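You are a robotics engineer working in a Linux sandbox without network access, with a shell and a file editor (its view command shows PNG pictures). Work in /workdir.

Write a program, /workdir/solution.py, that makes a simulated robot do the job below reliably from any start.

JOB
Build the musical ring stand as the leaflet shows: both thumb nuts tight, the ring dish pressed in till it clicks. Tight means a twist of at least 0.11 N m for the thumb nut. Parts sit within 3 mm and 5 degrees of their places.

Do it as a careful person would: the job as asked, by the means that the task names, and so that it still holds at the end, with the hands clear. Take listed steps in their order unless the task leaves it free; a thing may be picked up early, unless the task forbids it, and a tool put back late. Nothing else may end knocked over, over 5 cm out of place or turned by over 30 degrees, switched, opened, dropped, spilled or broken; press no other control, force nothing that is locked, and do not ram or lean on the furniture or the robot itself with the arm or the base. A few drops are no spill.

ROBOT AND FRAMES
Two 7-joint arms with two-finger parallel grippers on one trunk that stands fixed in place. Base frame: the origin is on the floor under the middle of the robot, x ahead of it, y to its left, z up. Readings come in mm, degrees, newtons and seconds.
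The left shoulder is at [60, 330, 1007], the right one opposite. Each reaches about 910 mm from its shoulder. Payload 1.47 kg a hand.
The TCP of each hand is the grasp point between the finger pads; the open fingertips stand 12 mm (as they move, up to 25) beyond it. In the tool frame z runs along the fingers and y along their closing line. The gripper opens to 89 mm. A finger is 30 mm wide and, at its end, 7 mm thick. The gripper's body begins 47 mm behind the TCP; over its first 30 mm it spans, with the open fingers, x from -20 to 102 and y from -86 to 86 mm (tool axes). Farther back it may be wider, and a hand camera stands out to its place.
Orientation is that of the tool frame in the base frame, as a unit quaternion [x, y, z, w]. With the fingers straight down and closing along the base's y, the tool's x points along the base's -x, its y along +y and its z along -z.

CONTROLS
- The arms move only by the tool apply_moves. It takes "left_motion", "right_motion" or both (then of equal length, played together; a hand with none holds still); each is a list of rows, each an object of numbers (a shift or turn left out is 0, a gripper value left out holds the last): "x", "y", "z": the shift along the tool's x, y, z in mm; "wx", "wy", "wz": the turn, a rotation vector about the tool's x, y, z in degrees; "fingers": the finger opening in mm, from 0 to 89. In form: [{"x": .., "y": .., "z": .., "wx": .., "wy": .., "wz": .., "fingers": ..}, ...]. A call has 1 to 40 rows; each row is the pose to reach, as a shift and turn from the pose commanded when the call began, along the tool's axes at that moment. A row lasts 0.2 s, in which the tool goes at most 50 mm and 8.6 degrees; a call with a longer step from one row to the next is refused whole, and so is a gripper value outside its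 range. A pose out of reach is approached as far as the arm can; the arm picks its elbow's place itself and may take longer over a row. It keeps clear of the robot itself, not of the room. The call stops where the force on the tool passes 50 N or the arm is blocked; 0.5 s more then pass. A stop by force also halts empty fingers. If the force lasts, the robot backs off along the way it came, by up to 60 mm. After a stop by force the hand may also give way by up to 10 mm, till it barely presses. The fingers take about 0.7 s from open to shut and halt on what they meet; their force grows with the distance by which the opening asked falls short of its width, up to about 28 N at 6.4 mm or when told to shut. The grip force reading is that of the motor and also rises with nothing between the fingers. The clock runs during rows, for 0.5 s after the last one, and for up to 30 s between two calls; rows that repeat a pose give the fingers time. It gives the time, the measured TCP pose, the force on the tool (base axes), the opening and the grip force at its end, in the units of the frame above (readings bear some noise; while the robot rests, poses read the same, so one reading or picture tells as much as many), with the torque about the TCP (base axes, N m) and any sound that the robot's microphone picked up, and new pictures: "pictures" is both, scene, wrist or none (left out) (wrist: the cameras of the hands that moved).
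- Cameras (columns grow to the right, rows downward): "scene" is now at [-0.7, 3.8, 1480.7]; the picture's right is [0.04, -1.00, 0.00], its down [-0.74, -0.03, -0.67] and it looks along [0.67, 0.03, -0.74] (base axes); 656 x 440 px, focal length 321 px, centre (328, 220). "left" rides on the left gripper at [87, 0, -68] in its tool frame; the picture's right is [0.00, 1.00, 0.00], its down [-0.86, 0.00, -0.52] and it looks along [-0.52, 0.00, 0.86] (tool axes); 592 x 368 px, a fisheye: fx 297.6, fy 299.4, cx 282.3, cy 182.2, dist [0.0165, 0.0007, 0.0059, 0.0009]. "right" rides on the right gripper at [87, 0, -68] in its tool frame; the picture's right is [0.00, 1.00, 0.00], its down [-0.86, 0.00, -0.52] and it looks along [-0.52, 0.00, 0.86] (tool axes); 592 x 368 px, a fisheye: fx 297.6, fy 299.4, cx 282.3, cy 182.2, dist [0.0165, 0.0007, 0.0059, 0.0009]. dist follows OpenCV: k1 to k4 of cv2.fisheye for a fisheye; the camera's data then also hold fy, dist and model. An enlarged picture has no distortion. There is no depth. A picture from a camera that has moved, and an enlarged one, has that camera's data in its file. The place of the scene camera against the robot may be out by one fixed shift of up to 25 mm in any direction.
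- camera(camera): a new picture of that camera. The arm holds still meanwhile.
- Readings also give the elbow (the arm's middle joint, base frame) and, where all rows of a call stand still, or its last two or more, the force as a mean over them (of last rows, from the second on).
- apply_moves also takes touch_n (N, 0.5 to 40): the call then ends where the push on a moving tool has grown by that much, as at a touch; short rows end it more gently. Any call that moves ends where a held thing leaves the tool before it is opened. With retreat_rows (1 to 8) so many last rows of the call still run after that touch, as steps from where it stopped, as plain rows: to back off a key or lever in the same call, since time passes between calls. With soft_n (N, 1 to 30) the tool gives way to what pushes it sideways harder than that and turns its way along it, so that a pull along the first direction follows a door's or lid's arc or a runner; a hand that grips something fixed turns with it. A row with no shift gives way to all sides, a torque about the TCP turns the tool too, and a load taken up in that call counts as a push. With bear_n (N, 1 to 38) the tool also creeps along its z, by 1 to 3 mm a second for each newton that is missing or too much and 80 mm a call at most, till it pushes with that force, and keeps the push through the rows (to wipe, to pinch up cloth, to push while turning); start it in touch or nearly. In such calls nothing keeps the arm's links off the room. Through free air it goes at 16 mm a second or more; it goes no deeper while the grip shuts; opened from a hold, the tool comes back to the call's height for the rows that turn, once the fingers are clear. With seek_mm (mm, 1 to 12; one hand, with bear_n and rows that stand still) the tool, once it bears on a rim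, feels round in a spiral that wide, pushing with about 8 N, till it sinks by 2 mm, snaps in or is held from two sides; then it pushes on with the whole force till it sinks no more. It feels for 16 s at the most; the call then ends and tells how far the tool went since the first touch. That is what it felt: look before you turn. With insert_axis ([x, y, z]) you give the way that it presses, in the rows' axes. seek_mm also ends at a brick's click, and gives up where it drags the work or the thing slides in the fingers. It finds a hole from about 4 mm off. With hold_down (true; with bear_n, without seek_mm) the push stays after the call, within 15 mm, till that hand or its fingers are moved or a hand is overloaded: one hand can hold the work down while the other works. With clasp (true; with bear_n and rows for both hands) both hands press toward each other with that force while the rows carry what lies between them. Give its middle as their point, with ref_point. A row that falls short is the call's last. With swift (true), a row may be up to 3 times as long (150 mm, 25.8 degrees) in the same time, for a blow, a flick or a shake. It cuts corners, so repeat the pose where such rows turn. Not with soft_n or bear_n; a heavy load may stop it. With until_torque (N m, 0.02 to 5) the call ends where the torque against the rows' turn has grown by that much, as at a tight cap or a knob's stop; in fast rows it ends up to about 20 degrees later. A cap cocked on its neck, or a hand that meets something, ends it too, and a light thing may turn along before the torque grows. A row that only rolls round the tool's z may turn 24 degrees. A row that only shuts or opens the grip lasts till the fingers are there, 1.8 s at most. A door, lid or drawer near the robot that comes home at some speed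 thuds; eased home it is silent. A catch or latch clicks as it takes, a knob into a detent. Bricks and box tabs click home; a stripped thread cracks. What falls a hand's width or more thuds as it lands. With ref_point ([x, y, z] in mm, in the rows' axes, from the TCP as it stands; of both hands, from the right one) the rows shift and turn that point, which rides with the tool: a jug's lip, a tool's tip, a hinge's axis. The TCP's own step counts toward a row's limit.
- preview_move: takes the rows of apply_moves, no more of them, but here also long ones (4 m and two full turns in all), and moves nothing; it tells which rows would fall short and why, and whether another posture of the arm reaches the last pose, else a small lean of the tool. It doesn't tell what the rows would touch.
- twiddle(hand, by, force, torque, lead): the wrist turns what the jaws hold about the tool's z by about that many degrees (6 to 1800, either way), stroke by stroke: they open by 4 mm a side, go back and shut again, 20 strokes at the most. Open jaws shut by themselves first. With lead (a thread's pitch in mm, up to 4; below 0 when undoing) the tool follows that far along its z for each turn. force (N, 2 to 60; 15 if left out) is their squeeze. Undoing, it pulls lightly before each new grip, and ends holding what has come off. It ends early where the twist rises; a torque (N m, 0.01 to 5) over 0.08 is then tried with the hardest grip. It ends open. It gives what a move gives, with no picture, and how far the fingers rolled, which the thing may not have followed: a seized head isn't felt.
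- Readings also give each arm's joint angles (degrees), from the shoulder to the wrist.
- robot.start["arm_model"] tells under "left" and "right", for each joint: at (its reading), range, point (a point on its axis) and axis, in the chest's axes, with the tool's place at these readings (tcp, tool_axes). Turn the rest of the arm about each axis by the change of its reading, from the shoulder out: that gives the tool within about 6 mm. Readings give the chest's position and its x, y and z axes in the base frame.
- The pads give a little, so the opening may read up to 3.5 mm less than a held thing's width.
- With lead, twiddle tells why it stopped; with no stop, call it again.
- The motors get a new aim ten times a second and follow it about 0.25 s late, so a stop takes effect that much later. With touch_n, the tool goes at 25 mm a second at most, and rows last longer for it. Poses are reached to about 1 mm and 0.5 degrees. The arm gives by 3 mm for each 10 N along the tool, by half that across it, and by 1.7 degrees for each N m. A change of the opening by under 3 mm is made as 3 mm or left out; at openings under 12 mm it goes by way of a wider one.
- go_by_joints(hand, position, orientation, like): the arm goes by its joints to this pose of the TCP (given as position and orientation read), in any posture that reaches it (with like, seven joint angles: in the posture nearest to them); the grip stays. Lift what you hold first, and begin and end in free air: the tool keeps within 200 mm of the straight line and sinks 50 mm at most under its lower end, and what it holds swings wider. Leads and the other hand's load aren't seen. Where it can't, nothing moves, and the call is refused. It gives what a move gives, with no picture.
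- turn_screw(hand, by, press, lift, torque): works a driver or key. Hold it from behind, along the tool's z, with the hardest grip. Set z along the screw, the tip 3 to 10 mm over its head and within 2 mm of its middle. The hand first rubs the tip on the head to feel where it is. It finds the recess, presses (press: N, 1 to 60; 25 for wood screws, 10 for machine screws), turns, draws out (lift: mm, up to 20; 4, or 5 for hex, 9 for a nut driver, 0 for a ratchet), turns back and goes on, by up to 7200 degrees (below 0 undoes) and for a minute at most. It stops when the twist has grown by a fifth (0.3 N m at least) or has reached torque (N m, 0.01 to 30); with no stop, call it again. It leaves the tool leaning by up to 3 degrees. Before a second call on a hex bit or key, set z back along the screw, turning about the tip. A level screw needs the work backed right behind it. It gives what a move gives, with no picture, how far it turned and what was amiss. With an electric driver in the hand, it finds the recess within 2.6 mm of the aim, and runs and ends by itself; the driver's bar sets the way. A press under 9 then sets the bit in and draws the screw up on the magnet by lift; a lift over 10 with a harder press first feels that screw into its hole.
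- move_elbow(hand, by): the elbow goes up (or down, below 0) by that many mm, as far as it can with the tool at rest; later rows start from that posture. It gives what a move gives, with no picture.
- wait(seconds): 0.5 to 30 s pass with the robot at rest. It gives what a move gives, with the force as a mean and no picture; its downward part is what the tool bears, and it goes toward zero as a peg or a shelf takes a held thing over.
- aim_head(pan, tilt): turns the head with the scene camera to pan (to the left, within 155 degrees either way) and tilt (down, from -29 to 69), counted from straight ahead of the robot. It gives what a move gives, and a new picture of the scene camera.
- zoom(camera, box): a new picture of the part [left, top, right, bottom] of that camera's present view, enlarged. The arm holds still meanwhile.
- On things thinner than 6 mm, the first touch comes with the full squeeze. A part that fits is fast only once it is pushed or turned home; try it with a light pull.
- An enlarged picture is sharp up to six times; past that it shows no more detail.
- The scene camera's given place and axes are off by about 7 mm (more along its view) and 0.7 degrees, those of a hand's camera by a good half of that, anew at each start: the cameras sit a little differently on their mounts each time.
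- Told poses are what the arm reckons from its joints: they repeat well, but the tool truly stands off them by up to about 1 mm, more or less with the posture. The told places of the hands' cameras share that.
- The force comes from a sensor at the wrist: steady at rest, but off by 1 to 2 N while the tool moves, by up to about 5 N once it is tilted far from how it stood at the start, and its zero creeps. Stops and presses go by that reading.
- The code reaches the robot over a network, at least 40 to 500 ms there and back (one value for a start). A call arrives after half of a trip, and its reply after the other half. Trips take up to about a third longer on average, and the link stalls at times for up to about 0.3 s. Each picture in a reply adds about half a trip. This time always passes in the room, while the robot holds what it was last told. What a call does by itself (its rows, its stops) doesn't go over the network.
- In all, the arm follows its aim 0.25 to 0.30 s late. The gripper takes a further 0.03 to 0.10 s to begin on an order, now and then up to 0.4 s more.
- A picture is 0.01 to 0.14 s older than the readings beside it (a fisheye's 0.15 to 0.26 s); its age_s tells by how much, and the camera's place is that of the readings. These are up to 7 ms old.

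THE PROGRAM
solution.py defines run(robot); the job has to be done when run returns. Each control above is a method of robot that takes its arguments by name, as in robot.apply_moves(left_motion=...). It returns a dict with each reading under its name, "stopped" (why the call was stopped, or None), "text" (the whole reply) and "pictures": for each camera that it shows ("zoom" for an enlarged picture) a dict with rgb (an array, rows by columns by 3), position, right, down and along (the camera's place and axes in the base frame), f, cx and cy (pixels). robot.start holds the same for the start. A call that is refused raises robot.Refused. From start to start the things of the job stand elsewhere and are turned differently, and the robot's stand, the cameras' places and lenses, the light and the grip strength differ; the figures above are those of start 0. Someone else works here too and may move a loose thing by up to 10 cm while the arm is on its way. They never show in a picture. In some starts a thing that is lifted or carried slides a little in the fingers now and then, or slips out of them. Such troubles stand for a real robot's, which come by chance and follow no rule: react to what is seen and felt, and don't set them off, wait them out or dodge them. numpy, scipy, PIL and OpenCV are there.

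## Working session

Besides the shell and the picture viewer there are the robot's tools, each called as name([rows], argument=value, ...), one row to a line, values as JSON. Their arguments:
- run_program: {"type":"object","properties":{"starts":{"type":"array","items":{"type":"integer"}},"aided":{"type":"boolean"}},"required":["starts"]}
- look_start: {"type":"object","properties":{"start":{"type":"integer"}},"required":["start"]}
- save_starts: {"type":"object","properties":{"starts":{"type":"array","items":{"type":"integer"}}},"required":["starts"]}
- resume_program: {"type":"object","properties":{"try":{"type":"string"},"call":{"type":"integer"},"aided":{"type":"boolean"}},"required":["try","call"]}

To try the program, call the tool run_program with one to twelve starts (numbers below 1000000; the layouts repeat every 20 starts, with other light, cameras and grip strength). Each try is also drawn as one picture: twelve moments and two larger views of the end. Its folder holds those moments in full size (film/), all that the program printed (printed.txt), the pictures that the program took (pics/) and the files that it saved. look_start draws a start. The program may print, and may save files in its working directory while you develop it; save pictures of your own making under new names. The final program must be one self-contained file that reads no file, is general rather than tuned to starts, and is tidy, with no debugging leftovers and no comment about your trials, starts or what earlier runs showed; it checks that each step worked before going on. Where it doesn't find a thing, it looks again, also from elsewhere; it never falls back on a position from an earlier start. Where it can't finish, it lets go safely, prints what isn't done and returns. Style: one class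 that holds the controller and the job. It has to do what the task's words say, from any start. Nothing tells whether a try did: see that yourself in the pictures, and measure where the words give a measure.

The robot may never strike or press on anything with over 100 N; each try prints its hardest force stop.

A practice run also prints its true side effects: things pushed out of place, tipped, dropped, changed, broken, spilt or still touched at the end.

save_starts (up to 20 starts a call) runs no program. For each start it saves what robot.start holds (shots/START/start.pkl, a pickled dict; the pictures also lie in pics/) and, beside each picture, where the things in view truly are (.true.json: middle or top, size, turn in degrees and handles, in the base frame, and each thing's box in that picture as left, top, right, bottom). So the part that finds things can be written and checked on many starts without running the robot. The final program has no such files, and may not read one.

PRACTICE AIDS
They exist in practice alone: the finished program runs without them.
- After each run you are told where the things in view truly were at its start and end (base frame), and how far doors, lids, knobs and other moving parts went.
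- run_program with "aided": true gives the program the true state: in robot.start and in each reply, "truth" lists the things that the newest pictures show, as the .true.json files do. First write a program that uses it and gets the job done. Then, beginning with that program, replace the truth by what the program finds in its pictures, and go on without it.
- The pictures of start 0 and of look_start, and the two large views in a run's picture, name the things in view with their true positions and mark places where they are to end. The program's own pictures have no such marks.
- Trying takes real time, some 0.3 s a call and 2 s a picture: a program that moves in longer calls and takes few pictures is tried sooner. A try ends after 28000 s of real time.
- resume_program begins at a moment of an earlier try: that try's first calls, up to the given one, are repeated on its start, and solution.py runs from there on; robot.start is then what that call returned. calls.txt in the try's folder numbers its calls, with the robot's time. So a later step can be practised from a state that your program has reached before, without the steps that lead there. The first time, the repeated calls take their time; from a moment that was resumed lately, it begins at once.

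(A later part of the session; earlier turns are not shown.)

```bash
cd /workdir/dev && cat p3_find.py p4_arm.py
```

```text
def unexplained(view, margin):
    """A mask of the picture: what lies more than the margin (pixels) from all that is known to be in it."""
    mask = np.ones(view["image"].shape[:2], np.uint8)
    for shape, pose, _ in view["screens"]:
        for corners in shape["solids"]:
            outline = cv2.convexHull(np.clip(project(view, apply(pose, corners)), -5000, 5000).astype(np.int32))
            cv2.fillConvexPoly(mask, outline, 0)
            cv2.polylines(mask, [outline], True, 0, 2 * margin)
    return mask > 0


def outlines(view):
    """The picture's edges: the shares of each that run upright and level, and their product."""
    across, down = (cv2.Sobel(view["image"], cv2.CV_32F, dx, 1 - dx, scale=0.125) for dx in (1, 0))
    tensor = np.stack([(across * across).sum(axis=2), (down * down).sum(axis=2), (across * down).sum(axis=2)])
    whole = tensor[0] + tensor[1] + 1e-6
    return tensor / whole * np.clip(np.sqrt(whole) / 3 - 1, 0, 1)


def leads(kind, view, bounds):
    """Places within the bounds where the view shows most of a part's colour or, failing one, of curved outlines."""
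    height = apply(kind["rests"][0][0], kind["middle"])[2]
    size = kind["size"] * view["f"] / (view["camera"][2, 3] - height)
    rows, columns = np.indices(view["image"].shape[:2])
    places = on_level(view, np.c_[columns.ravel(), rows.ravel()], height).reshape(*rows.shape, 3)
    mask = unexplained(view, 6) & ((places[..., :2] > bounds[0]) & (places[..., :2] < bounds[1])).all(axis=2)

    def spread(layer):
        return cv2.GaussianBlur((layer * mask).astype(np.float32), (0, 0), size / 4, borderType=cv2.BORDER_CONSTANT)

    if kind["colour"] is None:
        upright, level, both = map(spread, outlines(view))
        density = upright + level - np.hypot(upright - level, 2 * both)
    else:
        density = spread(view["colours"][kind["colour"]] > 0)
    found = []
    while len(found) < 5 and density.max() > 0.01:
        _, top, _, (column, row) = cv2.minMaxLoc(density)
        found.append((top, places[row, column], view))
        cv2.circle(density, (column, row), int(size * 0.55), 0, -1)
    return found


def likeness(kind, pose, view, share):
    """How surely a view shows a part at a fitted pose: 1 or more is sure."""
    whole = {**view, "screens": [], "centre": view["centre"] + 2000, "image": np.empty((4600, 4600, 0))}
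    showing = len(visible_edges(kind, pose, view)[0]) / max(1, len(visible_edges(kind, pose, whole)[0]))
    return (share + 0.4 * colour_agreement(kind, pose, view)) * min(1.0, 0.3 + showing)


def search(kind, view, place):
    """The resting pose of a part near a place that suits the view best, after its likeness."""
    reach = norm(kind["corners"] - kind["middle"], axis=1).max()
    slack = max(1.2, kind["size"] / 40)
    shifts = grid(0.35 * kind["size"] + 3, 1.3 * slack)
    best = (0.0, None)
    for rest, yaws in kind["rests"]:
        poses = [flat(*place[:2], 0, yaw) @ rest for yaw in np.arange(0, yaws + 0.1, min(15, 130 * slack / reach))]
        for _, pose in sweep(kind, poses, view, shifts, slack)[:3]:
            pose, share = fit(kind, pose, [view], (3, 3, 0.5, 0, 0, 4), 2 * slack, frame(apply(pose, kind["middle"])))
            best = max(best, (likeness(kind, pose, view, share), pose), key=lambda entry: entry[0])
    return best


def table_edge(views, axis, positions, span):
    """The first position (along x or y) where a straight edge runs over the whole span of the other axis."""
    along = np.linspace(*span, 80)
    layers = [(cv2.dilate(outlines(view)[1 - axis], np.ones((3, 3))), unexplained(view, 3)) for view in views]
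    for position, slant in itertools.product(positions, (0, -0.01, 0.01, -0.025, 0.025, -0.04, 0.04)):
        line = np.full((len(along), 3), TABLE)
        line[:, axis], line[:, 1 - axis] = position + slant * (along - along.mean()), along
        met = []
        for view, (edges, free) in zip(views, layers):
            column, row = np.rint(project(view, line)).astype(int).T
            inside = (np.minimum(column, row) >= 0) & (column < free.shape[1]) & (row < free.shape[0])
            met += list(edges[row[inside], column[inside]][free[row[inside], column[inside]]])
        if len(met) > 30 and np.mean(met) > 0.7:
            return line[:, axis].max()
    return None


HANDS = {"left": 1, "right": -1}
DOWN = np.diag([-1.0, 1.0, -1.0])
MOUNT = frame((86.6, 0, -67.8), turn(Y, -31.1) @ turn(Z, 90))


def downward(yaw, tilt=0.0):
    """A tool that points down, tilted toward its camera's side; at yaw 0 the camera is on the -x side."""
    return turn(Z, yaw) @ DOWN @ turn(Y, tilt)


def fingertip(opening):
    """How far the fingertips stand beyond the TCP."""
    return np.sqrt(54.5 ** 2 - (opening / 2 - 9.1) ** 2) - 29.37


def finger_plate(half, inner, outer, tip, radius):
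    """A plate of a finger, with rounded corners at its tip."""
    corner = [(half - radius + radius * np.cos(a), tip - radius + radius * np.sin(a)) for a in np.radians(range(0, 91, 18))]
    return np.array([(side * x, y, z) for x, z in corner + [(half, tip - 45)] for side in (-1, 1) for y in (inner, outer)])


@functools.lru_cache(None)
def fingers_shape(opening):
    """The ends of the fingers as the hand's camera sees them."""
    tip, solids = fingertip(opening), []
    for side in (-1, 1):
        face, seam, back = side * (opening / 2 + np.array([0, 2.06, 7.03]))
        solids += [finger_plate(14.64, face, seam, tip - 1.48, 2.8), finger_plate(15.78, seam, back, tip, 3.94)]
    shape = build_shape([(solid + (1, 0, 0), GREY) for solid in solids], spacing=0.7)
    edges = shape["edges"]
    return {**shape, "edges": edges[edges[:, 2] > tip - np.where(np.abs(edges[:, 1]) < opening / 2 + 2.5, 35, 12)]}


@functools.lru_cache(None)
def hand_shape(opening):
    """The room that the hand takes up, with points all over it."""
    tip, gap, solids = fingertip(opening), opening / 2, []
    for side in (-1, 1):
        solids += [finger_plate(15.8, side * gap, side * (gap + 7.1), tip, 3.9),
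                   np.vstack([box(-16, 16, side * gap, side * (gap + 7.1), tip - 12, tip - 11),
                              box(-16, 16, side * gap, side * (gap + 16), tip - 60, tip - 22)])]
    fingers = build_shape([(solid, GREY) for solid in solids], spacing=4)
    body = build_shape([(solid, GREY) for solid in (
        box(-20, 20, -gap - 42, gap + 42, -90, tip - 59), box(-40, 40, -62, 62, -160, -77),
        box(20, 102, -20, 20, -100, -47), box(-62, -40, -25, 25, -160, -100), lathe((50, -295), (50, -160), sides=12))],
        spacing=7)
    both = {key: fingers[key] + body[key] for key in ("hulls", "solids")}
    return {**both, "corners": np.vstack(both["solids"]),
            "fine": np.vstack([fingers[key][:, :3] for key in ("edges", "faces", "corners")]),
            "coarse": np.vstack([body[key][:, :3] for key in ("edges", "faces", "corners")])}


def forward(arm, joints):
    """The tool's pose for rows of joint angles, with a point on each joint's axis, and the axes."""
    pose, points, axes = np.tile(np.eye(4), (len(joints), 1, 1)), [], []
    for angles, at, point, axis in zip(joints.T, arm["at"], arm["point"], arm["axis"]):
        points.append(pose[:, :3, :3] @ point + pose[:, :3, 3])
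        axes.append(pose[:, :3, :3] @ axis)
        step = np.tile(np.eye(4), (len(joints), 1, 1))
        step[:, :3, :3] = Rotation.from_rotvec(np.outer(angles - at, axis), degrees=True).as_matrix()
        step[:, :3, 3] = point - step[:, :3, :3] @ point
        pose = pose @ step
    return pose @ arm["tool"], np.stack(points, axis=1), np.stack(axes, axis=1)


def solve(arm, poses, seeds=None):
    """Joint angles with the elbow up for each pose, and how strained they are (infinite if out of reach)."""
    if seeds is None:
        seeds = np.tile([0, 10, 0, 100, 0, 70, 0.0], (len(poses), 1))
        seeds[:, 0] = np.degrees(np.arctan2(*(poses[:, :2, 3] - arm["point"][0][:2]).T[::-1]))
    joints = np.array(seeds, float)
    for count in range(32):
        now, points, axes = forward(arm, joints)
        shift = (poses[:, :3, 3] - now[:, :3, 3]) / 300
        swing = np.cross(now[:, :3, 2], poses[:, :3, 2])
        error = np.c_[shift, swing]
        spins = axes - (axes @ now[:, :3, 2:3]) * now[:, None, :3, 2]
        slopes = np.concatenate([np.cross(axes, now[:, None, :3, 3] - points) / 300, spins], axis=2)
        ease = np.radians(joints) * (0, 0, -0.4, 0, 0, 0, 0) * (count < 24)
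        wanted = error - (ease[:, None] @ slopes)[:, 0]
        step = ease + (slopes @ np.linalg.solve(slopes.transpose(0, 2, 1) @ slopes + 1e-3 * np.eye(6), wanted[..., None]))[..., 0]
        joints += np.degrees(step * np.minimum(1, 0.4 / np.abs(step).max(axis=1, initial=1e-9))[:, None])
    joints[:, 6] += np.degrees(np.arctan2(*((poses[:, :3, 0] * now[:, :3, k]).sum(axis=1) for k in (1, 0))))
    joints = (joints + 180) % 360 - 180
    room = np.minimum(joints - arm["range"][:, 0], arm["range"][:, 1] - joints)
    strain = (np.maximum(0, 1 - room / (60, 30, 60, 60, 80, 40, 60)) ** 2).sum(axis=1)
    return joints, np.where((norm(error, axis=1) < 0.004) & (room.min(axis=1) > 10), strain, np.inf)


def raised(poses, height):
    return frame((0, 0, height)) @ poses


def backed(poses, distance):
    return poses @ frame((0, 0, -distance))


def hovering(poses):
    """Where the tool waits, with the part in its camera's view, before it goes to a grasp."""
    return raised(backed(poses, 45), 55)


def pinch(point, yaw, tilt, width, depth, offset, cost, final=True):
    """A grasp in a part's frame: the pads take the point at a depth from their tips, and off their middle."""
    pose = frame(point, downward(yaw, tilt)) @ frame((-offset, 0, depth - fingertip(width)))
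    return {"pose": pose, "width": width, "contact": frame(point, pose[:3, :3]), "cost": cost, "final": final}


def from_above(x, floor, yaws, tilts, width, cost=0.0):
    """Grasps of an upright part, in which the fingers reach down to the floor height."""
    grasps = []
    for yaw, tilt in itertools.product(yaws, tilts):
        grasp = pinch((x, 0, floor + 5), yaw, tilt, width, 5, -8 * np.sign(tilt), cost + abs(tilt) / 25)
        lowest = apply(grasp["pose"], finger_plate(15.8, 0, 1, fingertip(width), 3.9))[:, 2].min()
        grasps.append({**grasp, "pose": raised(grasp["pose"], floor - lowest)})
    return grasps


def from_aside(height, tilts, width, depth, offsets, cost=0.0, final=True):
    """Grasps of a part that lies on its side, across its axis."""
    return [pinch((0, 0, height), yaw, tilt, width, depth, offset, cost + abs(offset) / 30, final)
            for yaw in (0, 180) for size in tilts for tilt in (size, -size) for offset in offsets]


def dish_grasps():
    """Grasps of the cone that keep the fingers just off the dish, and grasps of the spindle to shift it by."""
    cone = [from_above(0, 80.5, (0, 180), (tilt,), 15.8)[k] for size in (30, 45) for tilt in (size, -size) for k in (0, 1)]
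    for yaw, size, side in itertools.product((0, 180), (60, 75, 90, 105, 120, 135), (1, -1)):
        grasp = pinch((0, 0, 90), yaw, side * size, 15.8, 6, 0, abs(size - 75) / 60, size <= 90)
        lowest = apply(grasp["pose"], finger_plate(15.8, 0, 1, fingertip(15.8), 3.9))[:, 2].min()
        if size <= 90:
            cone.append({**grasp, "pose": raised(grasp["pose"], 80.5 - lowest)})
    return cone + from_aside(48, (90, 110, 130, 150), 5, 7, (0,), 1.0, False)


SIDES, ROUND = (0, 180), range(0, 360, 30)
GRASPS = {
    "plinth": from_above(0, PLINTH_TOP + 2.5, (90, 270), (0, 10, -10, 20, -20, 30), 79)
    + [grasp for x in STUDS for grasp in from_above(x, PLINTH_TOP + 2, range(0, 360, 15), (15, 30, 45), 5, 2.0)],
    "movement": from_above(0, 1.6, SIDES, (0, 10, -10, 20, -20, 30, 40), 42),
    "nut": from_above(0, 19.5, ROUND, (0,), 21.1) + from_aside(21.5, range(20, 81, 10), 21.1, 7, (-8, -4, 0, 4, 8), 0, False),
    "pillar": from_above(0, 40, (0, 90, 180, 270), (0, 15, -15, 30), 17),
    "long pane": from_above(0, 36, SIDES, (0, 15, -15, 30), 4),
    "short pane": from_above(0, 36, SIDES, (0, 15, -15, 30), 4),
    "cover": from_above(0, 10, ROUND, (0, 15, 30, -15), 27.6),
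    "dish": dish_grasps(),
}
```

```bash
cd /workdir/dev && sed -n 1,300p p5_job.py
```

```text
CELL = 2.0
MAP_CORNER, MAP_SIZE = np.array([200.0, -800.0]), (500, 800)
COVER_HEIGHT = PLINTH_TOP + PILLAR_BODY
SEATS = {
    "movement": ([flat(0, 0, PLINTH_TOP)], SIDES, 13),
    "nut": ([flat(x, 0, 34) for x in STUDS], ROUND, 0),
    "pillar": ([flat(x, y, PLINTH_TOP - TENON) for x, y in CORNERS], (0, 90, 180, 270), TENON),
    "long pane": ([flat(0, y, PLINTH_TOP) for y in (-43, 43)], SIDES, PILLAR_BODY),
    "short pane": ([flat(x, 0, PLINTH_TOP, 90) for x in (-58, 58)], SIDES, PILLAR_BODY),
    "cover": ([flat(0, 0, COVER_HEIGHT)], SIDES, 13),
    "dish": ([flat(0, 0, PLINTH_TOP + 6.6)], range(0, 360, 15), COVER_HEIGHT + 22 - PLINTH_TOP - 6.6),
}
ORDER = ["movement", "nut 1", "nut 2", *RACKS["pillar holder"], *RACKS["pane holder"], "cover", "dish"]


def cells(points):
    """The cells of the height map that hold the points."""
    index = ((points[..., :2] - MAP_CORNER) / CELL).astype(int)
    return np.clip(index[..., 0], 0, MAP_SIZE[0] - 1), np.clip(index[..., 1], 0, MAP_SIZE[1] - 1)


def widened(heights, margin):
    return cv2.dilate(heights, cv2.getStructuringElement(cv2.MORPH_ELLIPSE, (2 * round(margin / CELL) + 1,) * 2))


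def headroom(heights, poses, points):
    """For each pose, the least height of the points over the map."""
    rooms = []
    for some in np.array_split(poses.astype(np.float32), len(poses) // 200 + 1):
        world = points.astype(np.float32) @ some[:, :3, :3].transpose(0, 2, 1) + some[:, None, :3, 3]
        rooms.append((world[..., 2] - heights[cells(world)]).min(axis=1))
    return np.concatenate(rooms)


def surface(shape):
    return np.vstack([shape["edges"][::2, :3], shape["faces"][::2, :3]])


def gap_between(one, other):
    """How far two poses differ, in mm and degrees."""
    step = untwist(inv(one) @ other)
    return norm(step[:3]), norm(step[3:])


class RingStandBuilder:
    """Drives the robot and builds the stand. A step that goes wrong raises RuntimeError and is tried afresh."""

    def __init__(self, robot):
        self.robot = robot
        self.state = dict(robot.start)
        chest = frame(self.state["chest position"], np.transpose(self.state["chest axes"]))
        self.arms = {hand: {"at": arm["at"], "range": np.array(arm["range"]), "point": apply(chest, arm["point"]),
                            "axis": np.array(arm["axis"]) @ chest[:3, :3].T,
                            "tool": chest @ frame(arm["tcp"], np.transpose(arm["tool_axes"]))}
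                     for hand, arm in self.state["arm_model"].items()}
        self.aim = {hand: self.tool(hand) for hand in HANDS}
        self.lenses = {hand: self.state["pictures"][hand] for hand in HANDS}
        self.mounts = {hand: MOUNT for hand in HANDS}
        self.whites = {}
        self.table_corner = np.array([330.0, -600.0])
        self.surroundings = np.full(MAP_SIZE, TABLE, np.float32)
        self.loose = {}
        self.seated = {}
        self.held = None

    # Moving

    def call(self, control, **arguments):
        reply = getattr(self.robot, control)(**arguments)
        self.state.update(reply)
        return reply

    def tool(self, hand):
        return frame(self.state[hand + "_position"], Rotation.from_quat(self.state[hand + "_orientation"]).as_matrix())

    def follow(self, hand, waypoints, step=45.0, hold=0, fingers=None, **options):
        """Takes the tool through the poses. Tells whether it came to the last of them."""
        path, last = [], self.aim[hand]
        for pose in waypoints:
            change = untwist(inv(last) @ pose)
            count = int(np.ceil(max(norm(change[:3]) / step, norm(change[3:]) / 7.5, 0.01)))
            path += [last @ twist(change * (k + 1) / count) for k in range(count)]
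            last = pose
        path += [last] * hold
        for first in range(0, len(path), 22):
            leg = path[first:first + 22]
            rows = [dict(zip(("x", "y", "z", "wx", "wy", "wz"), untwist(inv(self.aim[hand]) @ pose).tolist()))
                    for pose in leg]
            if fingers is not None:
                rows[0]["fingers"] = float(fingers)
            stopped = self.call("apply_moves", **{hand + "_motion": rows}, **options)["stopped"]
            shift, swing = gap_between(leg[-1], self.tool(hand))
            short = bool(stopped) or shift > 8 or swing > 4
            self.aim[hand] = self.tool(hand) if short else leg[-1]
            self.check_hold(hand)
            if short:
                return False
        return True

    def grip(self, hand, opening):
        self.call("apply_moves", **{hand + "_motion": [{"fingers": float(min(opening, 89))}]})

    def check_hold(self, hand):
        if self.held and self.held["hand"] == hand and self.state[hand + "_opening"] < max(0.3, self.held["width"] - 7):
            name, self.held = self.held["name"], None
            raise RuntimeError(f"the {name} slipped out of the fingers")

    def swing_to(self, hand, pose):
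        """Goes to a pose by the joints, into a posture that leaves them room."""
        joints = solve(self.arms[hand], pose[None])[0][0]
        self.call("go_by_joints", hand=hand, position=pose[:3, 3].tolist(), like=joints.tolist(),
                  orientation=Rotation.from_matrix(pose[:3, :3]).as_quat().tolist())
        self.aim[hand] = pose if gap_between(pose, self.tool(hand))[0] < 4 else self.tool(hand)
        self.check_hold(hand)

    def travel(self, hand, goal, fingers=None):
        """Takes the tool to a pose, over all that is in the way, turning it as the arm's joints would."""
        arm, start = self.arms[hand], self.aim[hand]
        now, end = np.array(self.state[hand + "_joint angles"]), solve(arm, goal[None])[0][0]
        shares = np.linspace(0, 1, 41)[:, None]
        path = forward(arm, now + shares * (end - now))[0]
        path[:, :3, 3] = start[:3, 3] + shares * (goal[:3, 3] - start[:3, 3])
        path[0], path[-1] = start, goal
        shape = hand_shape(round(max(fingers or 0, self.state[hand + "_opening"])))
        points = [shape["fine"], shape["coarse"]]
        if self.held and self.held["hand"] == hand:
            points.append(apply(self.held["pose"], surface(model(self.held["name"]))))
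        heights = np.maximum(widened(self.height_map(foreign=False), 20), self.surroundings)
        lacking = 12 - headroom(heights, path, np.vstack(points))
        cruise = (path[:, 2, 3] + lacking)[lacking > 0].max(initial=0)
        path[:, 2, 3] = np.maximum(path[:, 2, 3], cruise)
        count = np.clip(np.ceil(max(norm(goal[:3, 3] - start[:3, 3]) / 42, np.abs(end - now).max() / 12)), 2, 40)
        waypoints = list(path[np.linspace(0, 40, int(count) + 1).round().astype(int)])
        if not self.follow(hand, [waypoints[0], *waypoints, waypoints[-1], goal], hold=2, fingers=fingers):
            self.follow(hand, [raised(self.aim[hand], max(0, TABLE + 260 - self.aim[hand][2, 3]))])
            self.swing_to(hand, raised(goal, max(0, TABLE + 200 - goal[2, 3])))
            if not self.follow(hand, [goal], hold=2, fingers=fingers):
                raise RuntimeError(f"the {hand} hand could not get to its place")

    def park(self, hand):
        """Takes a hand to its own side, from where its camera looks at the work."""
        pose = frame((500, 370 * HANDS[hand], TABLE + 290), downward(-90 * HANDS[hand], -15))
        if gap_between(self.aim[hand], pose)[0] > 5:
            self.travel(hand, pose, fingers=89)

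    # Seeing

    def parts(self):
        """The pose of each part whose place is known."""
        poses = {**self.loose, **{name: self.loose["plinth"] @ pose for name, pose in self.seated.items()}}
        if self.held:
            poses[self.held["name"]] = self.aim[self.held["hand"]] @ self.held["pose"]
        return poses

    def picture(self, hand, points, margin):
        """An enlarged picture of the points, with a margin in mm, from a hand's camera."""
        lens = self.lenses[hand]
        local = apply(inv(self.aim[hand] @ self.mounts[hand]), points)
        aside = norm(local[:, :2], axis=1)
        pixels = local[:, :2] * (lens["f"] * np.arctan2(aside, local[:, 2]) / np.maximum(aside, 1e-6))[:, None]
        middle = (pixels.max(axis=0) + pixels.min(axis=0)) / 2 + (lens["cx"], lens["cy"])
        size = np.array(lens["rgb"].shape[1::-1])
        half = np.clip(np.ptp(pixels, axis=0).max() / 2 + margin * lens["f"] / norm(local, axis=1).mean(), 45, 160)
        middle = np.clip(middle, (half, 30), size - (half, 30))
        tall = min(half, middle[1], size[1] - middle[1])
        box = np.r_[middle - (half, tall), middle + (half, tall)].round().astype(int).tolist()
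        shot = self.call("zoom", camera=hand, box=box)["pictures"]["zoom"]
        told = Rotation.from_matrix(np.transpose([shot["right"], shot["down"], shot["along"]])).as_matrix()
        tool = frame(shot["position"], told) @ inv(MOUNT)
        image = cv2.GaussianBlur(shot["rgb"].astype(np.float32), (0, 0), 0.8)
        grain = np.median(np.hypot(*(norm(cv2.Sobel(image, cv2.CV_32F, dx, 1 - dx, scale=0.125), axis=2) for dx in (0, 1))))
        if hand not in self.whites:
            red, green, blue = np.moveaxis(image, 2, 0)
            self.whites[hand] = np.median(image[(green > 60) & (red - blue < 0.33 * red)], axis=0)
        hands = [(hand_shape(round(self.state[side + "_opening"])), tool if side == hand else self.aim[side], 1.5)
                 for side in HANDS]
        return {"hand": hand, "tool": tool, "camera": tool @ self.mounts[hand], "f": shot["f"],
                "centre": np.array([shot["cx"], shot["cy"]]) - 0.5, "image": image / np.float32(np.clip(grain, 0.8, 2.5)),
                "colours": colour_maps(image, self.whites[hand]), "edge maps": {}, "hands": hands, "screens": hands}

    def screened(self, view, *apart):
        """The view with all known parts but some as things that may hide others."""
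        parts = [(model(name), pose, 0.4) for name, pose in self.parts().items() if name not in apart]
        return {**view, "screens": view["hands"] + parts}

    def calibrate(self, hand):
        """Finds how the camera sits on its hand, from the look of the fingers."""
        views = []
        for opening in (20, 50, 89):
            self.grip(hand, opening)
            shape = fingers_shape(self.state[hand + "_opening"])
            view = self.picture(hand, apply(self.aim[hand], shape["edges"][:, :3]), 9)
            views.append({**view, "camera": MOUNT, "screens": [], "shape": shape})
        pose, _ = fit(None, np.eye(4), views, (4, 4, 4, 0, 0, 0), 9, MOUNT)
        pose, share = fit(None, pose, views, (4, 4, 4, 1, 1, 1), 2, pose @ MOUNT)
        if share < 0.5:
            raise RuntimeError(f"the {hand} camera does not show its fingers")
        self.mounts[hand] = inv(pose) @ MOUNT

    def overview(self, hand, x, y):
        """A picture straight down on a piece of the table."""
        rotation = downward(180, 28)
        self.travel(hand, frame((x, y, TABLE + 490) - rotation @ MOUNT[:3, 3], rotation), fingers=89)
        return self.picture(hand, ring(275, TABLE, x + 20, y), 0)

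    def survey(self, offset=(0, 0)):
        """Finds every part that is not yet built in, and the room about them."""
        views = []
        for hand, side in HANDS.items():
            views += [self.overview(hand, 620 + offset[0], y * side + offset[1]) for y in (125, 375)]
            self.park(hand)
        racked = {name: pose for name, pose in self.loose.items() if name not in LOOSE}
        seated, self.seated, self.loose = self.seated, {}, {}
        missing = []
        try:
            for name in LOOSE:
                if name not in seated and not self.detect(name, views):
                    missing.append(name)
                if name == "plinth" and not missing:
                    self.seated = seated
                if name in RACKS and name in self.loose:
                    missing += self.read_rack(name, views, seated)
                if name == "pillar holder":
                    self.find_table_corner(views)
        finally:
            self.seated = seated
        missing = [name for name in missing if name in LOOSE or not self.detect(name, views)]
        if missing:
            raise RuntimeError("not found: " + ", ".join(missing))
        self.map_surroundings(views)

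    def detect(self, name, views):
        """Searches the views for a part in any of its ways of resting."""
        kind, best = model(name), (0.85, None)
        bounds = self.table_corner - 30, (930, 540)
        places = [lead for view in views for lead in leads(kind, self.screened(view, name), bounds)] if kind["rests"] else []
        for _, place, view in sorted(places, key=lambda lead: -lead[0])[:16]:
            best = max(best, search(kind, view, place), key=lambda entry: entry[0])
            if best[0] > 1.1:
                break
        if best[1] is not None:
            self.loose[name] = best[1]
        return best[1] is not None

    def read_rack(self, rack, views, seated):
        """Finds which way round a holder stands and which of its parts are in it. Gives the names of the others."""
        view = min(views, key=lambda view: norm(view["camera"][:2, 3] - self.loose[rack][:2, 3]))
        view, trials = self.screened(view), []
        for yaw in SIDES:
            holder = self.loose[rack] @ flat(0, 0, 0, yaw)
            trials.append((holder, {name: fit(model(name), holder @ slot, [view], (1, 1, 0.5, 0, 0, 1), 2)
                                    for name, slot in RACKS[rack].items() if name not in seated}))
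        self.loose[rack], found = max(trials, key=lambda trial: sum(share for _, share in trial[1].values()))
        self.loose.update({name: pose for name, (pose, share) in found.items() if share > 0.4})
        return [name for name in found if name not in self.loose]

    def find_table_corner(self, views):
        views = [self.screened(view) for view in views]
        front = table_edge(views, 0, range(560, 330, -2), (-280, 400))
        right = table_edge(views, 1, range(-260, -640, -2), (500, 900))
        self.table_corner = np.array([front or 330, right or -600])

    def map_surroundings(self, views):
        """Notes what stands behind and beside the parts (the leaflet, other work) as walls to keep off."""
        marks = np.zeros(MAP_SIZE, np.uint8)
        for view in views:
            edges = outlines(view)[:2].sum(axis=0) * unexplained(self.screened(view), 10) > 0.8
            labels, _ = ndimage.label(edges, np.ones((3, 3)))
            rows, columns = np.nonzero(edges & (np.bincount(labels.ravel())[labels] > 40))
            marks[cells(on_level(view, np.c_[columns, rows], TABLE))] = 1
        x, y = MAP_CORNER[:, None, None] + CELL * np.indices(MAP_SIZE)
        behind = np.maximum.accumulate(marks * (x > 780) * (y > self.table_corner[1] + 25), axis=0) | (x > 960)
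        beside = np.maximum.accumulate(marks * (y > 500) * (x > self.table_corner[0] + 25), axis=1) | (y > 660)
        leaning = np.minimum(behind * 20 + 5 * CELL * np.cumsum(behind, axis=0), 280)
        self.surroundings = widened(np.float32(TABLE + np.maximum(leaning, beside * 150)), 6)
        nearest = np.min([apply(pose, model(name)["middle"])[:2] for name, pose in self.loose.items()], axis=0)
        self.table_corner = np.where(self.table_corner == (330, -600), nearest - 20, self.table_corner)

    def refine(self, name, view):
        """Fits a part that rests where it was last seen, or else near there. Tells whether it is in view."""
        kind, pose = model(name), self.loose[name]
        view = self.screened(view, name, *(self.seated if name == "plinth" else ()))
        racked = name not in LOOSE and pose[2, 2] > 0.9
        if name == "plinth":
            view["screens"] += [(model(other), pose @ seat, 1.5) for other, seat in self.seated.items()]
        lean = 1.5 if racked else 0
        axes = pose if racked else frame(apply(pose, kind["middle"]))
        for reach in (5, 2):
            pose, share = fit(kind, pose, [view], (3, 3, 0.5, lean, lean / 3, 3), reach, axes)
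        best = (share + 0.4 * colour_agreement(kind, pose, view), pose)
        if best[0] < 0.9 and not racked:
            for _, place, _ in leads(kind, view, (pose[:2, 3] - 150, pose[:2, 3] + 150))[:3]:
                best = max(best, search(kind, view, place), key=lambda entry: entry[0])
        if best[0] > 0.7:
            self.loose[name] = best[1]
        return best[0] > 0.7

    def look(self, hand, name):
```

```bash
cd /workdir/dev && sed -n 301,560p p5_job.py; cat tail.py x1.py mk.sh mont.py; ls ../runs/008_start0 ../runs/008_start0/pics
```

```text
        view = self.picture(hand, apply(self.loose[name], model(name)["corners"]), 18)
        if not self.refine(name, view):
            raise RuntimeError(f"the {name} is not where it was")

    def stereo(self, hand, name, pose):
        """Pictures of the plinth and of a part near a pose from both hands, made to agree on where the plinth is."""
        other = next(side for side in HANDS if side != hand)
        points = np.vstack([apply(self.loose["plinth"], model("plinth")["corners"]), apply(pose, model(name)["corners"])])
        far, near = (self.picture(side, points, 8) for side in (other, hand))
        if not self.refine("plinth", far):
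            raise RuntimeError("the plinth is not where it was")
        from_far = self.loose["plinth"]
        self.loose["plinth"], _ = fit(model("plinth"), from_far, [self.screened(near, "plinth")], (2, 2, 0.5, 0, 0, 0.4), 3)
        far["camera"] = self.loose["plinth"] @ inv(from_far) @ far["camera"]
        return [self.screened(view, name) for view in (near, far)]

    def gauge_held(self):
        """Measures the plinth, and how the held part sits in the fingers."""
        hand, name = self.held["hand"], self.held["name"]
        views = self.stereo(hand, name, self.parts()[name])
        tool = views[0]["tool"]
        pose = tool @ self.held["pose"]
        axes = pose @ self.held["contact"]
        for reach in (4, 1.5):
            pose, share = fit(model(name), pose, views, (3, 0.7, 3, 1, 4, 2), reach, axes)
        if share < 0.4:
            raise RuntimeError(f"the {name} does not sit in the fingers as it should")
        self.held["pose"] = inv(tool) @ pose

    # Planning

    def height_map(self, *apart, foreign=True):
        """How high things stand over each cell of the table, leaving out some parts and the one in the hand."""
        heights = self.surroundings.copy() if foreign else np.full(MAP_SIZE, TABLE, np.float32)
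        solids = [apply(pose, corners) for name, pose in self.parts().items() for corners in model(name)["solids"]
                  if name not in apart and not (self.held and self.held["name"] == name)]
        layer = np.zeros_like(heights)
        for corners in sorted(solids, key=lambda corners: corners[:, 2].max()):
            cv2.fillConvexPoly(layer, cv2.convexHull(np.int32(np.c_[cells(corners)][:, ::-1])), corners[:, 2].max())
        return np.maximum(heights, layer)

    def rate(self, name, poses, grasps, rise=0.0):
        """The cost of each grasp of a part at each of the poses, for each hand; infinite where it can't be done."""
        heights = self.height_map(name)
        fine, coarse, wide = (widened(heights, margin) for margin in (3, 7, 55))
        tools = poses[:, None] @ np.array([grasp["pose"] for grasp in grasps])
        room = np.full(tools.shape[:2], -1.0)
        for k, grasp in enumerate(grasps):
            opening = min(89, round(grasp["width"]) + 16)
            shape, closed = hand_shape(opening), backed(tools[:, k], fingertip(opening) - fingertip(grasp["width"]))
            free = headroom(fine, closed, shape["fine"]) > 1
            room[free, k] = np.minimum(*(headroom(coarse, backed(tools[free, k], back), shape["coarse"]) for back in (0, 30))) - 4
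        costs = np.full((*room.shape, len(HANDS)), np.inf)
        for k, hand in enumerate(HANDS):
            arm, chosen = self.arms[hand], tools[room > 0]
            joints, strain = solve(arm, chosen)
            strain = np.maximum(strain, solve(arm, raised(chosen, rise) if rise else hovering(chosen), joints)[1])
            elbow, wrist = np.moveaxis(forward(arm, joints)[1][:, (3, 5)], 1, 0)
            for point in (wrist, 0.7 * wrist + 0.3 * elbow):
                strain[point[:, 2] - 62 < wide[cells(point)]] = np.inf
            across = np.maximum(0, -HANDS[hand] * chosen[:, 1, 3]) / 300
            costs[room > 0, k] = strain + across + 2 / (room[room > 0] + 3)
        return costs + np.array([grasp["cost"] for grasp in grasps])[:, None] / 2

    def free_places(self, name, reserved=None):
        """Resting poses for a part, spread over the free parts of the table."""
        kind, heights = model(name), self.height_map(name)
        if reserved is not None:
            cv2.fillConvexPoly(heights, cv2.convexHull(np.int32(np.c_[cells(reserved)][:, ::-1])), TABLE + 40)
        x, y = MAP_CORNER[:, None, None] + CELL * np.indices(MAP_SIZE)
        heights[(x < self.table_corner[0] + 20) | (y < self.table_corner[1] + 20)] = TABLE + 300
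        merit = np.minimum(CELL * ndimage.distance_transform_edt(heights <= TABLE), 80)
        merit = np.where((merit > 22) & (x < 720), merit - np.hypot(x - 520, y) / 10, -np.inf)
        poses = []
        for _ in range(12):
            best = np.unravel_index(merit.argmax(), MAP_SIZE)
            if np.isfinite(merit[best]):
                poses += [flat(x[best], y[best], 0, yaw) @ rest for rest, _ in kind["rests"][:2] for yaw in ROUND]
                merit[np.hypot(x - x[best], y - y[best]) < 60] = -np.inf
        poses = np.array(poses).reshape(-1, 4, 4)
        return poses[headroom(widened(heights, 10), poses, surface(kind)) > -0.5]

    def route(self, name, goals, penalties, rise, final=True, reserved=None):
        """The first transfer (hand, grasp, pose, whether that is a goal) on the cheapest way to one of the goals."""
        grasps = GRASPS[kind_of(name)]
        start = self.rate(name, self.loose[name][None], grasps)[0]
        poses, costs = goals, self.rate(name, goals, grasps, rise) + np.reshape(penalties, (-1, 1, 1))
        if final:
            costs[:, [not grasp["final"] for grasp in grasps]] = np.inf
        if (start + costs).min() > 3.5 and name != "plinth":
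            places = self.free_places(name, reserved)
            rates, between = self.rate(name, places, grasps), np.full((len(places), 1, 1), np.inf)
            for _ in range(3):
                onward = np.concatenate([costs, rates + between]).min(axis=0)
                between = 2.5 + (rates + onward).min(axis=(1, 2), keepdims=True, initial=np.inf)
            poses, costs = np.concatenate([goals, places]), np.concatenate([costs, rates + between])
        best = np.unravel_index((start + costs).argmin(), costs.shape)
        if not np.isfinite((start + costs)[best]):
            return None
        return list(HANDS)[best[2]], grasps[best[1]], poses[best[0]], best[0] < len(goals)

    # Handling

    def take(self, name, hand, grasp):
        """Picks a part up. Tells False if a close look shows it so far off that the plan no longer holds."""
        self.park(next(side for side in HANDS if side != hand))
        planned = self.loose[name]
        self.travel(hand, hovering(planned @ grasp["pose"]), fingers=min(89, grasp["width"] + 16))
        self.look(hand, name)
        shift, swing = gap_between(planned, self.loose[name])
        if shift > 8 or swing > 8:
            return False
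        tool = self.loose[name] @ grasp["pose"]
        self.follow(hand, [backed(tool, 45), backed(tool, 32)], hold=1)
        self.follow(hand, [backed(tool, 4)], step=5, touch_n=5)
        if gap_between(self.aim[hand], tool)[0] < 6:
            self.follow(hand, [tool], step=2, hold=1, touch_n=4)
        if gap_between(self.aim[hand], tool)[0] > 2.5:
            self.follow(hand, [backed(tool, 45), hovering(tool)])
            raise RuntimeError(f"something is in the way of the fingers at the {name}")
        self.grip(hand, 0)
        if not max(0.3, grasp["width"] - 5) < self.state[hand + "_opening"] < grasp["width"] + 2:
            self.let_go(hand, grasp["width"])
            raise RuntimeError(f"the fingers missed the {name}")
        del self.loose[name]
        self.held = {"name": name, "hand": hand, "width": grasp["width"], "pose": inv(grasp["pose"]),
                     "contact": grasp["contact"]}
        self.follow(hand, [raised(self.aim[hand], 22)], step=7)
        return True

    def let_go(self, hand, width):
        self.held = None
        self.grip(hand, width + 12)
        clear = raised(backed(self.aim[hand], 30), 6)
        self.follow(hand, [clear], step=10)
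        self.follow(hand, [raised(backed(clear, 15), 50)], hold=2)

    def lower(self, hand, goal, force=4.0):
        """Lowers the tool till it touches, at most a little past the goal. Gives how far above the goal it ends."""
        if self.aim[hand][2, 3] < goal[2, 3] + 4 or self.follow(hand, [raised(goal, 3)], step=4, touch_n=force):
            self.follow(hand, [raised(goal, -2.5)], step=1.2, hold=1, touch_n=force)
        return self.tool(hand)[2, 3] - goal[2, 3]

    def set_down(self, pose):
        hand, name, width = (self.held[key] for key in ("hand", "name", "width"))
        goal = pose @ inv(self.held["pose"])
        self.travel(hand, raised(goal, 14))
        self.lower(hand, goal, 3)
        self.loose[name] = pose
        self.let_go(hand, width)
        self.look(hand, name)

    def bring(self, name, goals, penalties=0.0, rise=0.0, final=True, reserved=None):
        """Gets a part into a hand that can take it to one of the goals, by way of the table if need be."""
        for _ in range(8):
            plan = self.route(name, goals, penalties, rise, final, reserved)
            if plan is None:
                break
            hand, grasp, pose, arrives = plan
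            if self.take(name, hand, grasp):
                if arrives:
                    return pose
                self.set_down(pose)
        raise RuntimeError(f"found no way to handle the {name}")

    # The job

    def reach_to(self, poses):
        """How far poses lie from the farther shoulder."""
        return np.max([norm(poses[..., :2, 3] - arm["point"][0][:2], axis=-1) for arm in self.arms.values()], axis=0)

    def place_plinth(self):
        """Brings the plinth to where both arms can work on it, after clearing small parts from there."""
        now = self.loose["plinth"]
        small = [name for name in ("nut 1", "nut 2", "movement", "dish") if name in self.loose]
        goals = np.array([frame((x, y, TABLE), turn(Z, yaw) @ now[:3, :3]) for yaw in range(-90, 90, 15)
                          for x in range(400, 700, 12) for y in range(-150, 151, 12)])
        points = np.vstack([box(-75, 75, -60, 60, 0, 0), grid(100, 6)[(np.abs(grid(100, 6)) <= (75, 60, 0)).all(axis=1)]])
        outlines = goals[:, None, :2, 3] + points[:8, :2] @ goals[:, :2, :2].transpose(0, 2, 1)
        fixed = self.height_map("plinth", *small)
        goals = goals[(outlines > self.table_corner + 12).all(axis=(1, 2)) & (headroom(widened(fixed, 14), goals, points) > -1)]
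        blocking = {name: headroom(widened(self.height_map(*(set(self.loose) - {name})), 12), goals, points) < -1
                    for name in small}
        costs = (np.maximum(self.reach_to(goals), 585) + 0.03 * norm(goals[:, :2, 3] - now[:2, 3], axis=1)
                 + 8 * (1 - goals[:, :3, 0] @ now[:3, 0]) + 25 * np.sum(list(blocking.values()), axis=0)
                 + 12 * (headroom(widened(fixed, 35), goals, points) < -1))
        if self.reach_to(now) < max(620, costs.min(initial=np.inf)):
            return
        best = costs.argmin()
        reserved = apply(goals[best], box(-87, 87, -72, 72, 0, 0))
        for name in small:
            if blocking[name][best]:
                places = self.free_places(name, reserved)
                self.set_down(self.bring(name, places, 2.5 * (places[:, 2, 2] < 0.9), final=False, reserved=reserved))
        self.set_down(self.bring("plinth", goals[best][None], rise=60))

    def open_seats(self, name):
        """The places in the plinth's frame where a part may still go, in each of its turns."""
        seats, yaws, _ = SEATS[kind_of(name)]
        taken = [pose[:2, 3] for other, pose in self.seated.items() if kind_of(other) == kind_of(name)]
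        return np.array([seat @ flat(0, 0, 0, yaw) for seat in seats for yaw in yaws
                         if all(norm(seat[:2, 3] - spot) > 10 for spot in taken)])

    def tool_at(self, seat):
        """The pose of the tool that puts the held part on a seat."""
        return self.loose["plinth"] @ seat @ inv(self.held["pose"])

    def line_up(self, seat, height):
        """Brings the held part to a height straight over its seat, going by both hands' cameras."""
        hand = self.held["hand"]
        for _ in range(4):
            self.gauge_held()
            goal = raised(self.tool_at(seat), height)
            shift, swing = gap_between(self.aim[hand], goal)
            level = raised(goal, max(0, self.aim[hand][2, 3] - goal[2, 3]))
            self.follow(hand, [level, level, goal], step=25, hold=2)
            if shift < 2 and swing < 1.5:
                return
        raise RuntimeError(f"the {self.held['name']} does not come to rest over its place")

    def build_in(self, name):
        seats = self.open_seats(name)
        entry = SEATS[kind_of(name)][2]
        plinth = self.loose["plinth"]
        seat = inv(plinth) @ self.bring(name, plinth @ seats, rise=entry + 25)
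        hand = self.held["hand"]
        top = max(apply(pose, model(other)["corners"])[:, 2].max() for other, pose in {"plinth": np.eye(4), **self.seated}.items())
        self.travel(hand, raised(self.tool_at(seat), top + 12 - seat[2, 3]))
        self.line_up(seat, entry + 4)
        self.insert(seat)
        self.seated[name] = seat
        self.let_go(hand, self.held["width"])
        self.inspect(hand, name)

    def insert(self, seat):
        hand = self.held["hand"]
        left = self.lower(hand, self.tool_at(seat))
        if left > 2:
            raise RuntimeError(f"the {self.held['name']} does not go in")

    def inspect(self, hand, name):
        """Checks that a part sits in its place."""
        views = self.stereo(hand, name, self.parts()[name])
        seat = self.parts()[name]
        pose, share = fit(model(name), seat, views, (2, 2, 3, 2, 2, 2), 3)
        shift, swing = gap_between(seat, pose)
        if share < 0.4 or shift > 2.2 or swing > 3.5:
            raise RuntimeError(f"the {name} does not sit in its place")

    def get_ready(self):
        """Turns the hands so that their cameras look down, and calibrates these."""
        rotation = downward(180, 28)
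        for hand, side in sorted(HANDS.items(), key=lambda entry: entry[1]):
            self.swing_to(hand, frame((620, 375 * side, TABLE + 490) - rotation @ MOUNT[:3, 3], rotation))
        for hand in HANDS:
            self.overview(hand, 620, 375 * HANDS[hand])
            self.calibrate(hand)


# ---- development only ----
import pickle, os, time, traceback, sys
np.set_printoptions(precision=2, suppress=True, linewidth=170)
_fit = fit
LAST = {}
def fit(shape, pose, views, spread, reach=4.0, axes=None):
    out = _fit(shape, pose, views, spread, reach, axes)
    LAST['fit'] = (shape, out[0], views, out[1], pose)
    return out
class Dev(RingStandBuilder):
    n = 0; pics = 0; verbose = True
    def log(s, *a):
        print(f"[{s.n} {s.state['t']:.0f}s]", *a)
    def call(s, control, **kw):
        r = super().call(control, **kw); s.n += 1
        if control == 'zoom':
            s.raw = r['pictures']['zoom']['rgb']
        elif r.get('stopped') or control in ('twiddle',) or 'sound' in r.get('text', '').lower() or 'seek_mm' in kw:
            h = kw.get('hand') or ('left' if 'left_motion' in kw else 'right')
            extra = {k: v for k, v in r.items() if not k.startswith(('left_', 'right_', 'chest', 'head', 'pictures', 'text', 'truth', 't')) and v is not None}
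            s.log(' ', control, h, str(extra)[:260], 'F', r.get(h + '_ft_force'), 'T', r.get(h + '_ft_torque'), 'w', r.get(h + '_opening'))
        return r
    def picture(s, hand, points, margin):
        v = super().picture(hand, points, margin); v['rgb'] = s.raw; v['n'] = s.n
        return v
    def draw(s, tag, views, items):
        ims = []
        for v in views:
            im = np.ascontiguousarray(v['rgb'][:, :, ::-1])
            for name, pose in items:
                for u, w in visible_edges(model(name), pose, s.screened(v, name))[1]:
                    cv2.circle(im, (int(u * 16), int(w * 16)), 10, (255, 255, 0), -1, cv2.LINE_AA, 4)
            ims.append(im)
        cv2.imwrite(f"o{s.n:04d}_{tag.replace(' ', '')}.jpg", np.hstack(ims), [cv2.IMWRITE_JPEG_QUALITY, 88])
    def stereo(s, hand, name, pose):
        s.views = super().stereo(hand, name, pose); s.pshare = LAST['fit'][3]; s.pdiff = untwist(inv(LAST['fit'][4]) @ LAST['fit'][1])
        return s.views
    def gauge_held(s):
        before = s.held['pose']; name = s.held['name']
        try: super().gauge_held()
        finally:
            if hasattr(s, 'views'):
                c = before @ s.held['contact']
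                s.log('  gauge', name, f"share {LAST['fit'][3]:.2f} plinth {s.pshare:.2f}", s.pdiff[[0, 1, 2, 5]], 'inhand', untwist(inv(c) @ s.held['pose'] @ s.held['contact']), 'aim-cam', untwist(inv(s.aim[s.held['hand']]) @ s.views[0]['tool']))
                s.draw('gauge' + name, s.views, [('plinth', s.loose['plinth']), (name, LAST['fit'][1])])
    def inspect(s, hand, name):
        try: super().inspect(hand, name)
        finally:
            s.log('  inspect', name, f"{LAST['fit'][3]:.2f}", untwist(inv(LAST['fit'][4]) @ LAST['fit'][1]))
            s.draw('inspect' + name, s.views, [('plinth', s.loose['plinth']), (name, LAST['fit'][1])])
    def refine(s, name, view):
        before = s.loose[name]; ok = super().refine(name, view); s.rshare = LAST['fit'][3]
        if name != 'plinth' or not ok or sys._getframe(1).f_code.co_name == 'look':
            s.log('  look', name, ok, f'{s.rshare:.2f}', np.array(gap_between(before, s.loose[name])))
            s.draw('look' + name, [view], [(name, s.loose[name])])
        return ok
    def route(s, name, *a, **k):
        t0 = time.time(); p = super().route(name, *a, **k)
        if p is None: s.log('route', name, None)
        else:
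            tl = lambda P: np.array([*P[:3, 3], np.degrees(np.arctan2(P[1, 0], P[0, 0])), np.degrees(np.arcsin(np.clip(P[2, 0], -1, 1)))]).round()
            s.log('route', name, p[0], 'pick', tl(s.loose[name] @ p[1]['pose']), 'place', tl(p[2] @ p[1]['pose']), 'w', p[1]['width'], p[3], f'{time.time() - t0:.1f}s')
        return p
    def lower(s, hand, goal, force=4.0):
        d = super().lower(hand, goal, force); s.log('  lower', round(d, 1), s.state[hand + '_ft_force']); return d
    def grip(s, hand, opening):
        super().grip(hand, opening)
        if opening == 0: s.log('  grip', s.state[hand + '_opening'], s.state[hand + '_finger_force'], s.state[hand + '_ft_force'])
    def swing_to(s, hand, pose):
        if s.loose: s.log('  swing', hand, s.state[hand + '_joint angles'])
        super().swing_to(hand, pose)
    def map_surroundings(s, views):
        super().map_surroundings(views)
        s.draw('survey', views, list(s.parts().items()))
        s.log('survey', s.table_corner, {n: p[:2, 3].round().tolist() for n, p in s.loose.items() if n in LOOSE})
    KEEP = ('aim', 'lenses', 'mounts', 'whites', 'table_corner', 'surroundings', 'loose', 'seated', 'held', 'arms', 'n')
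    def save(s, tag):
        d = {k: getattr(s, k) for k in s.__dict__ if k not in ('robot', 'views', 'raw', 'state')}
        d['state'] = {k: v for k, v in s.state.items() if k != 'pictures'}
        pickle.dump(d, open(f"s{s.n:04d}_{tag.replace(' ', '')}.pkl", 'wb')); s.log('=== saved', tag)
    @classmethod
    def load(c, robot, path):
        s = c.__new__(c); s.__dict__.update(pickle.load(open(path, 'rb'))); s.robot = robot
        return s
def run(robot):
    b=Dev(robot)
    try:
        b.get_ready(); b.survey(); b.save('survey')
        b.place_plinth(); b.save('plinth')
        b.build_in('movement'); b.save('movement')
    except Exception: traceback.print_exc(file=sys.stdout)
#!/bin/sh
cd /workdir/dev
cat p1_geo.py p2_parts.py p3_find.py p4_arm.py > geo.py
cat p1_geo.py p2_parts.py p3_find.py p4_arm.py p5_job.py tail.py > full.py
cat full.py $1 > ../solution.py
python3 -c "import ast;ast.parse(open('../solution.py').read())"
import sys
from PIL import Image
def mont(ims,cols,out,scale=1.0):
    ims=[Image.open(i) if isinstance(i,str) else (i if isinstance(i,Image.Image) else Image.fromarray(i)) for i in ims]
    ims=[i.resize((int(i.width*scale),int(i.height*scale)),Image.LANCZOS) if scale!=1 else i for i in ims]
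    W=max(i.width for i in ims);H=max(i.height for i in ims)
    o=Image.new('RGB',(W*cols,H*((len(ims)+cols-1)//cols)))
    for k,i in enumerate(ims): o.paste(i,((k%cols)*W,(k//cols)*H))
    o.save(out)
if __name__=='__main__':
    mont(sys.argv[4:],int(sys.argv[1]),sys.argv[2],float(sys.argv[3]))
../runs/008_start0:
calls.txt
film
film.png
pics
printed.txt
solution.py

../runs/008_start0/pics:
000_left.json
000_left.png
000_right.json
000_right.png
000_scene.json
000_scene.png
005_zoom.json
005_zoom.png
007_zoom.json
007_zoom.png
010_zoom.json
010_zoom.png
012_zoom.json
012_zoom.png
015_zoom.json
015_zoom.png
017_zoom.json
017_zoom.png
019_zoom.json
019_zoom.png
022_zoom.json
022_zoom.png
```

```bash
cd /workdir && cat runs/008_start0/calls.txt | cut -c1-200; python3 dev/mont.py 4 /tmp/m.png 0.6 runs/008_start0/pics/*_zoom.png
```

```text
1 3.8 s go_by_joints
2 7.8 s go_by_joints
3 10.7 s apply_moves
4 10.9 s zoom
5 12.7 s apply_moves
6 13.0 s zoom
7 14.4 s apply_moves
8 14.7 s zoom
9 16.3 s apply_moves
10 16.6 s zoom
11 19.4 s apply_moves
12 19.6 s zoom
13 21.4 s apply_moves
14 21.7 s zoom
15 23.2 s apply_moves
16 23.6 s zoom
17 25.1 s apply_moves
18 25.4 s zoom
```

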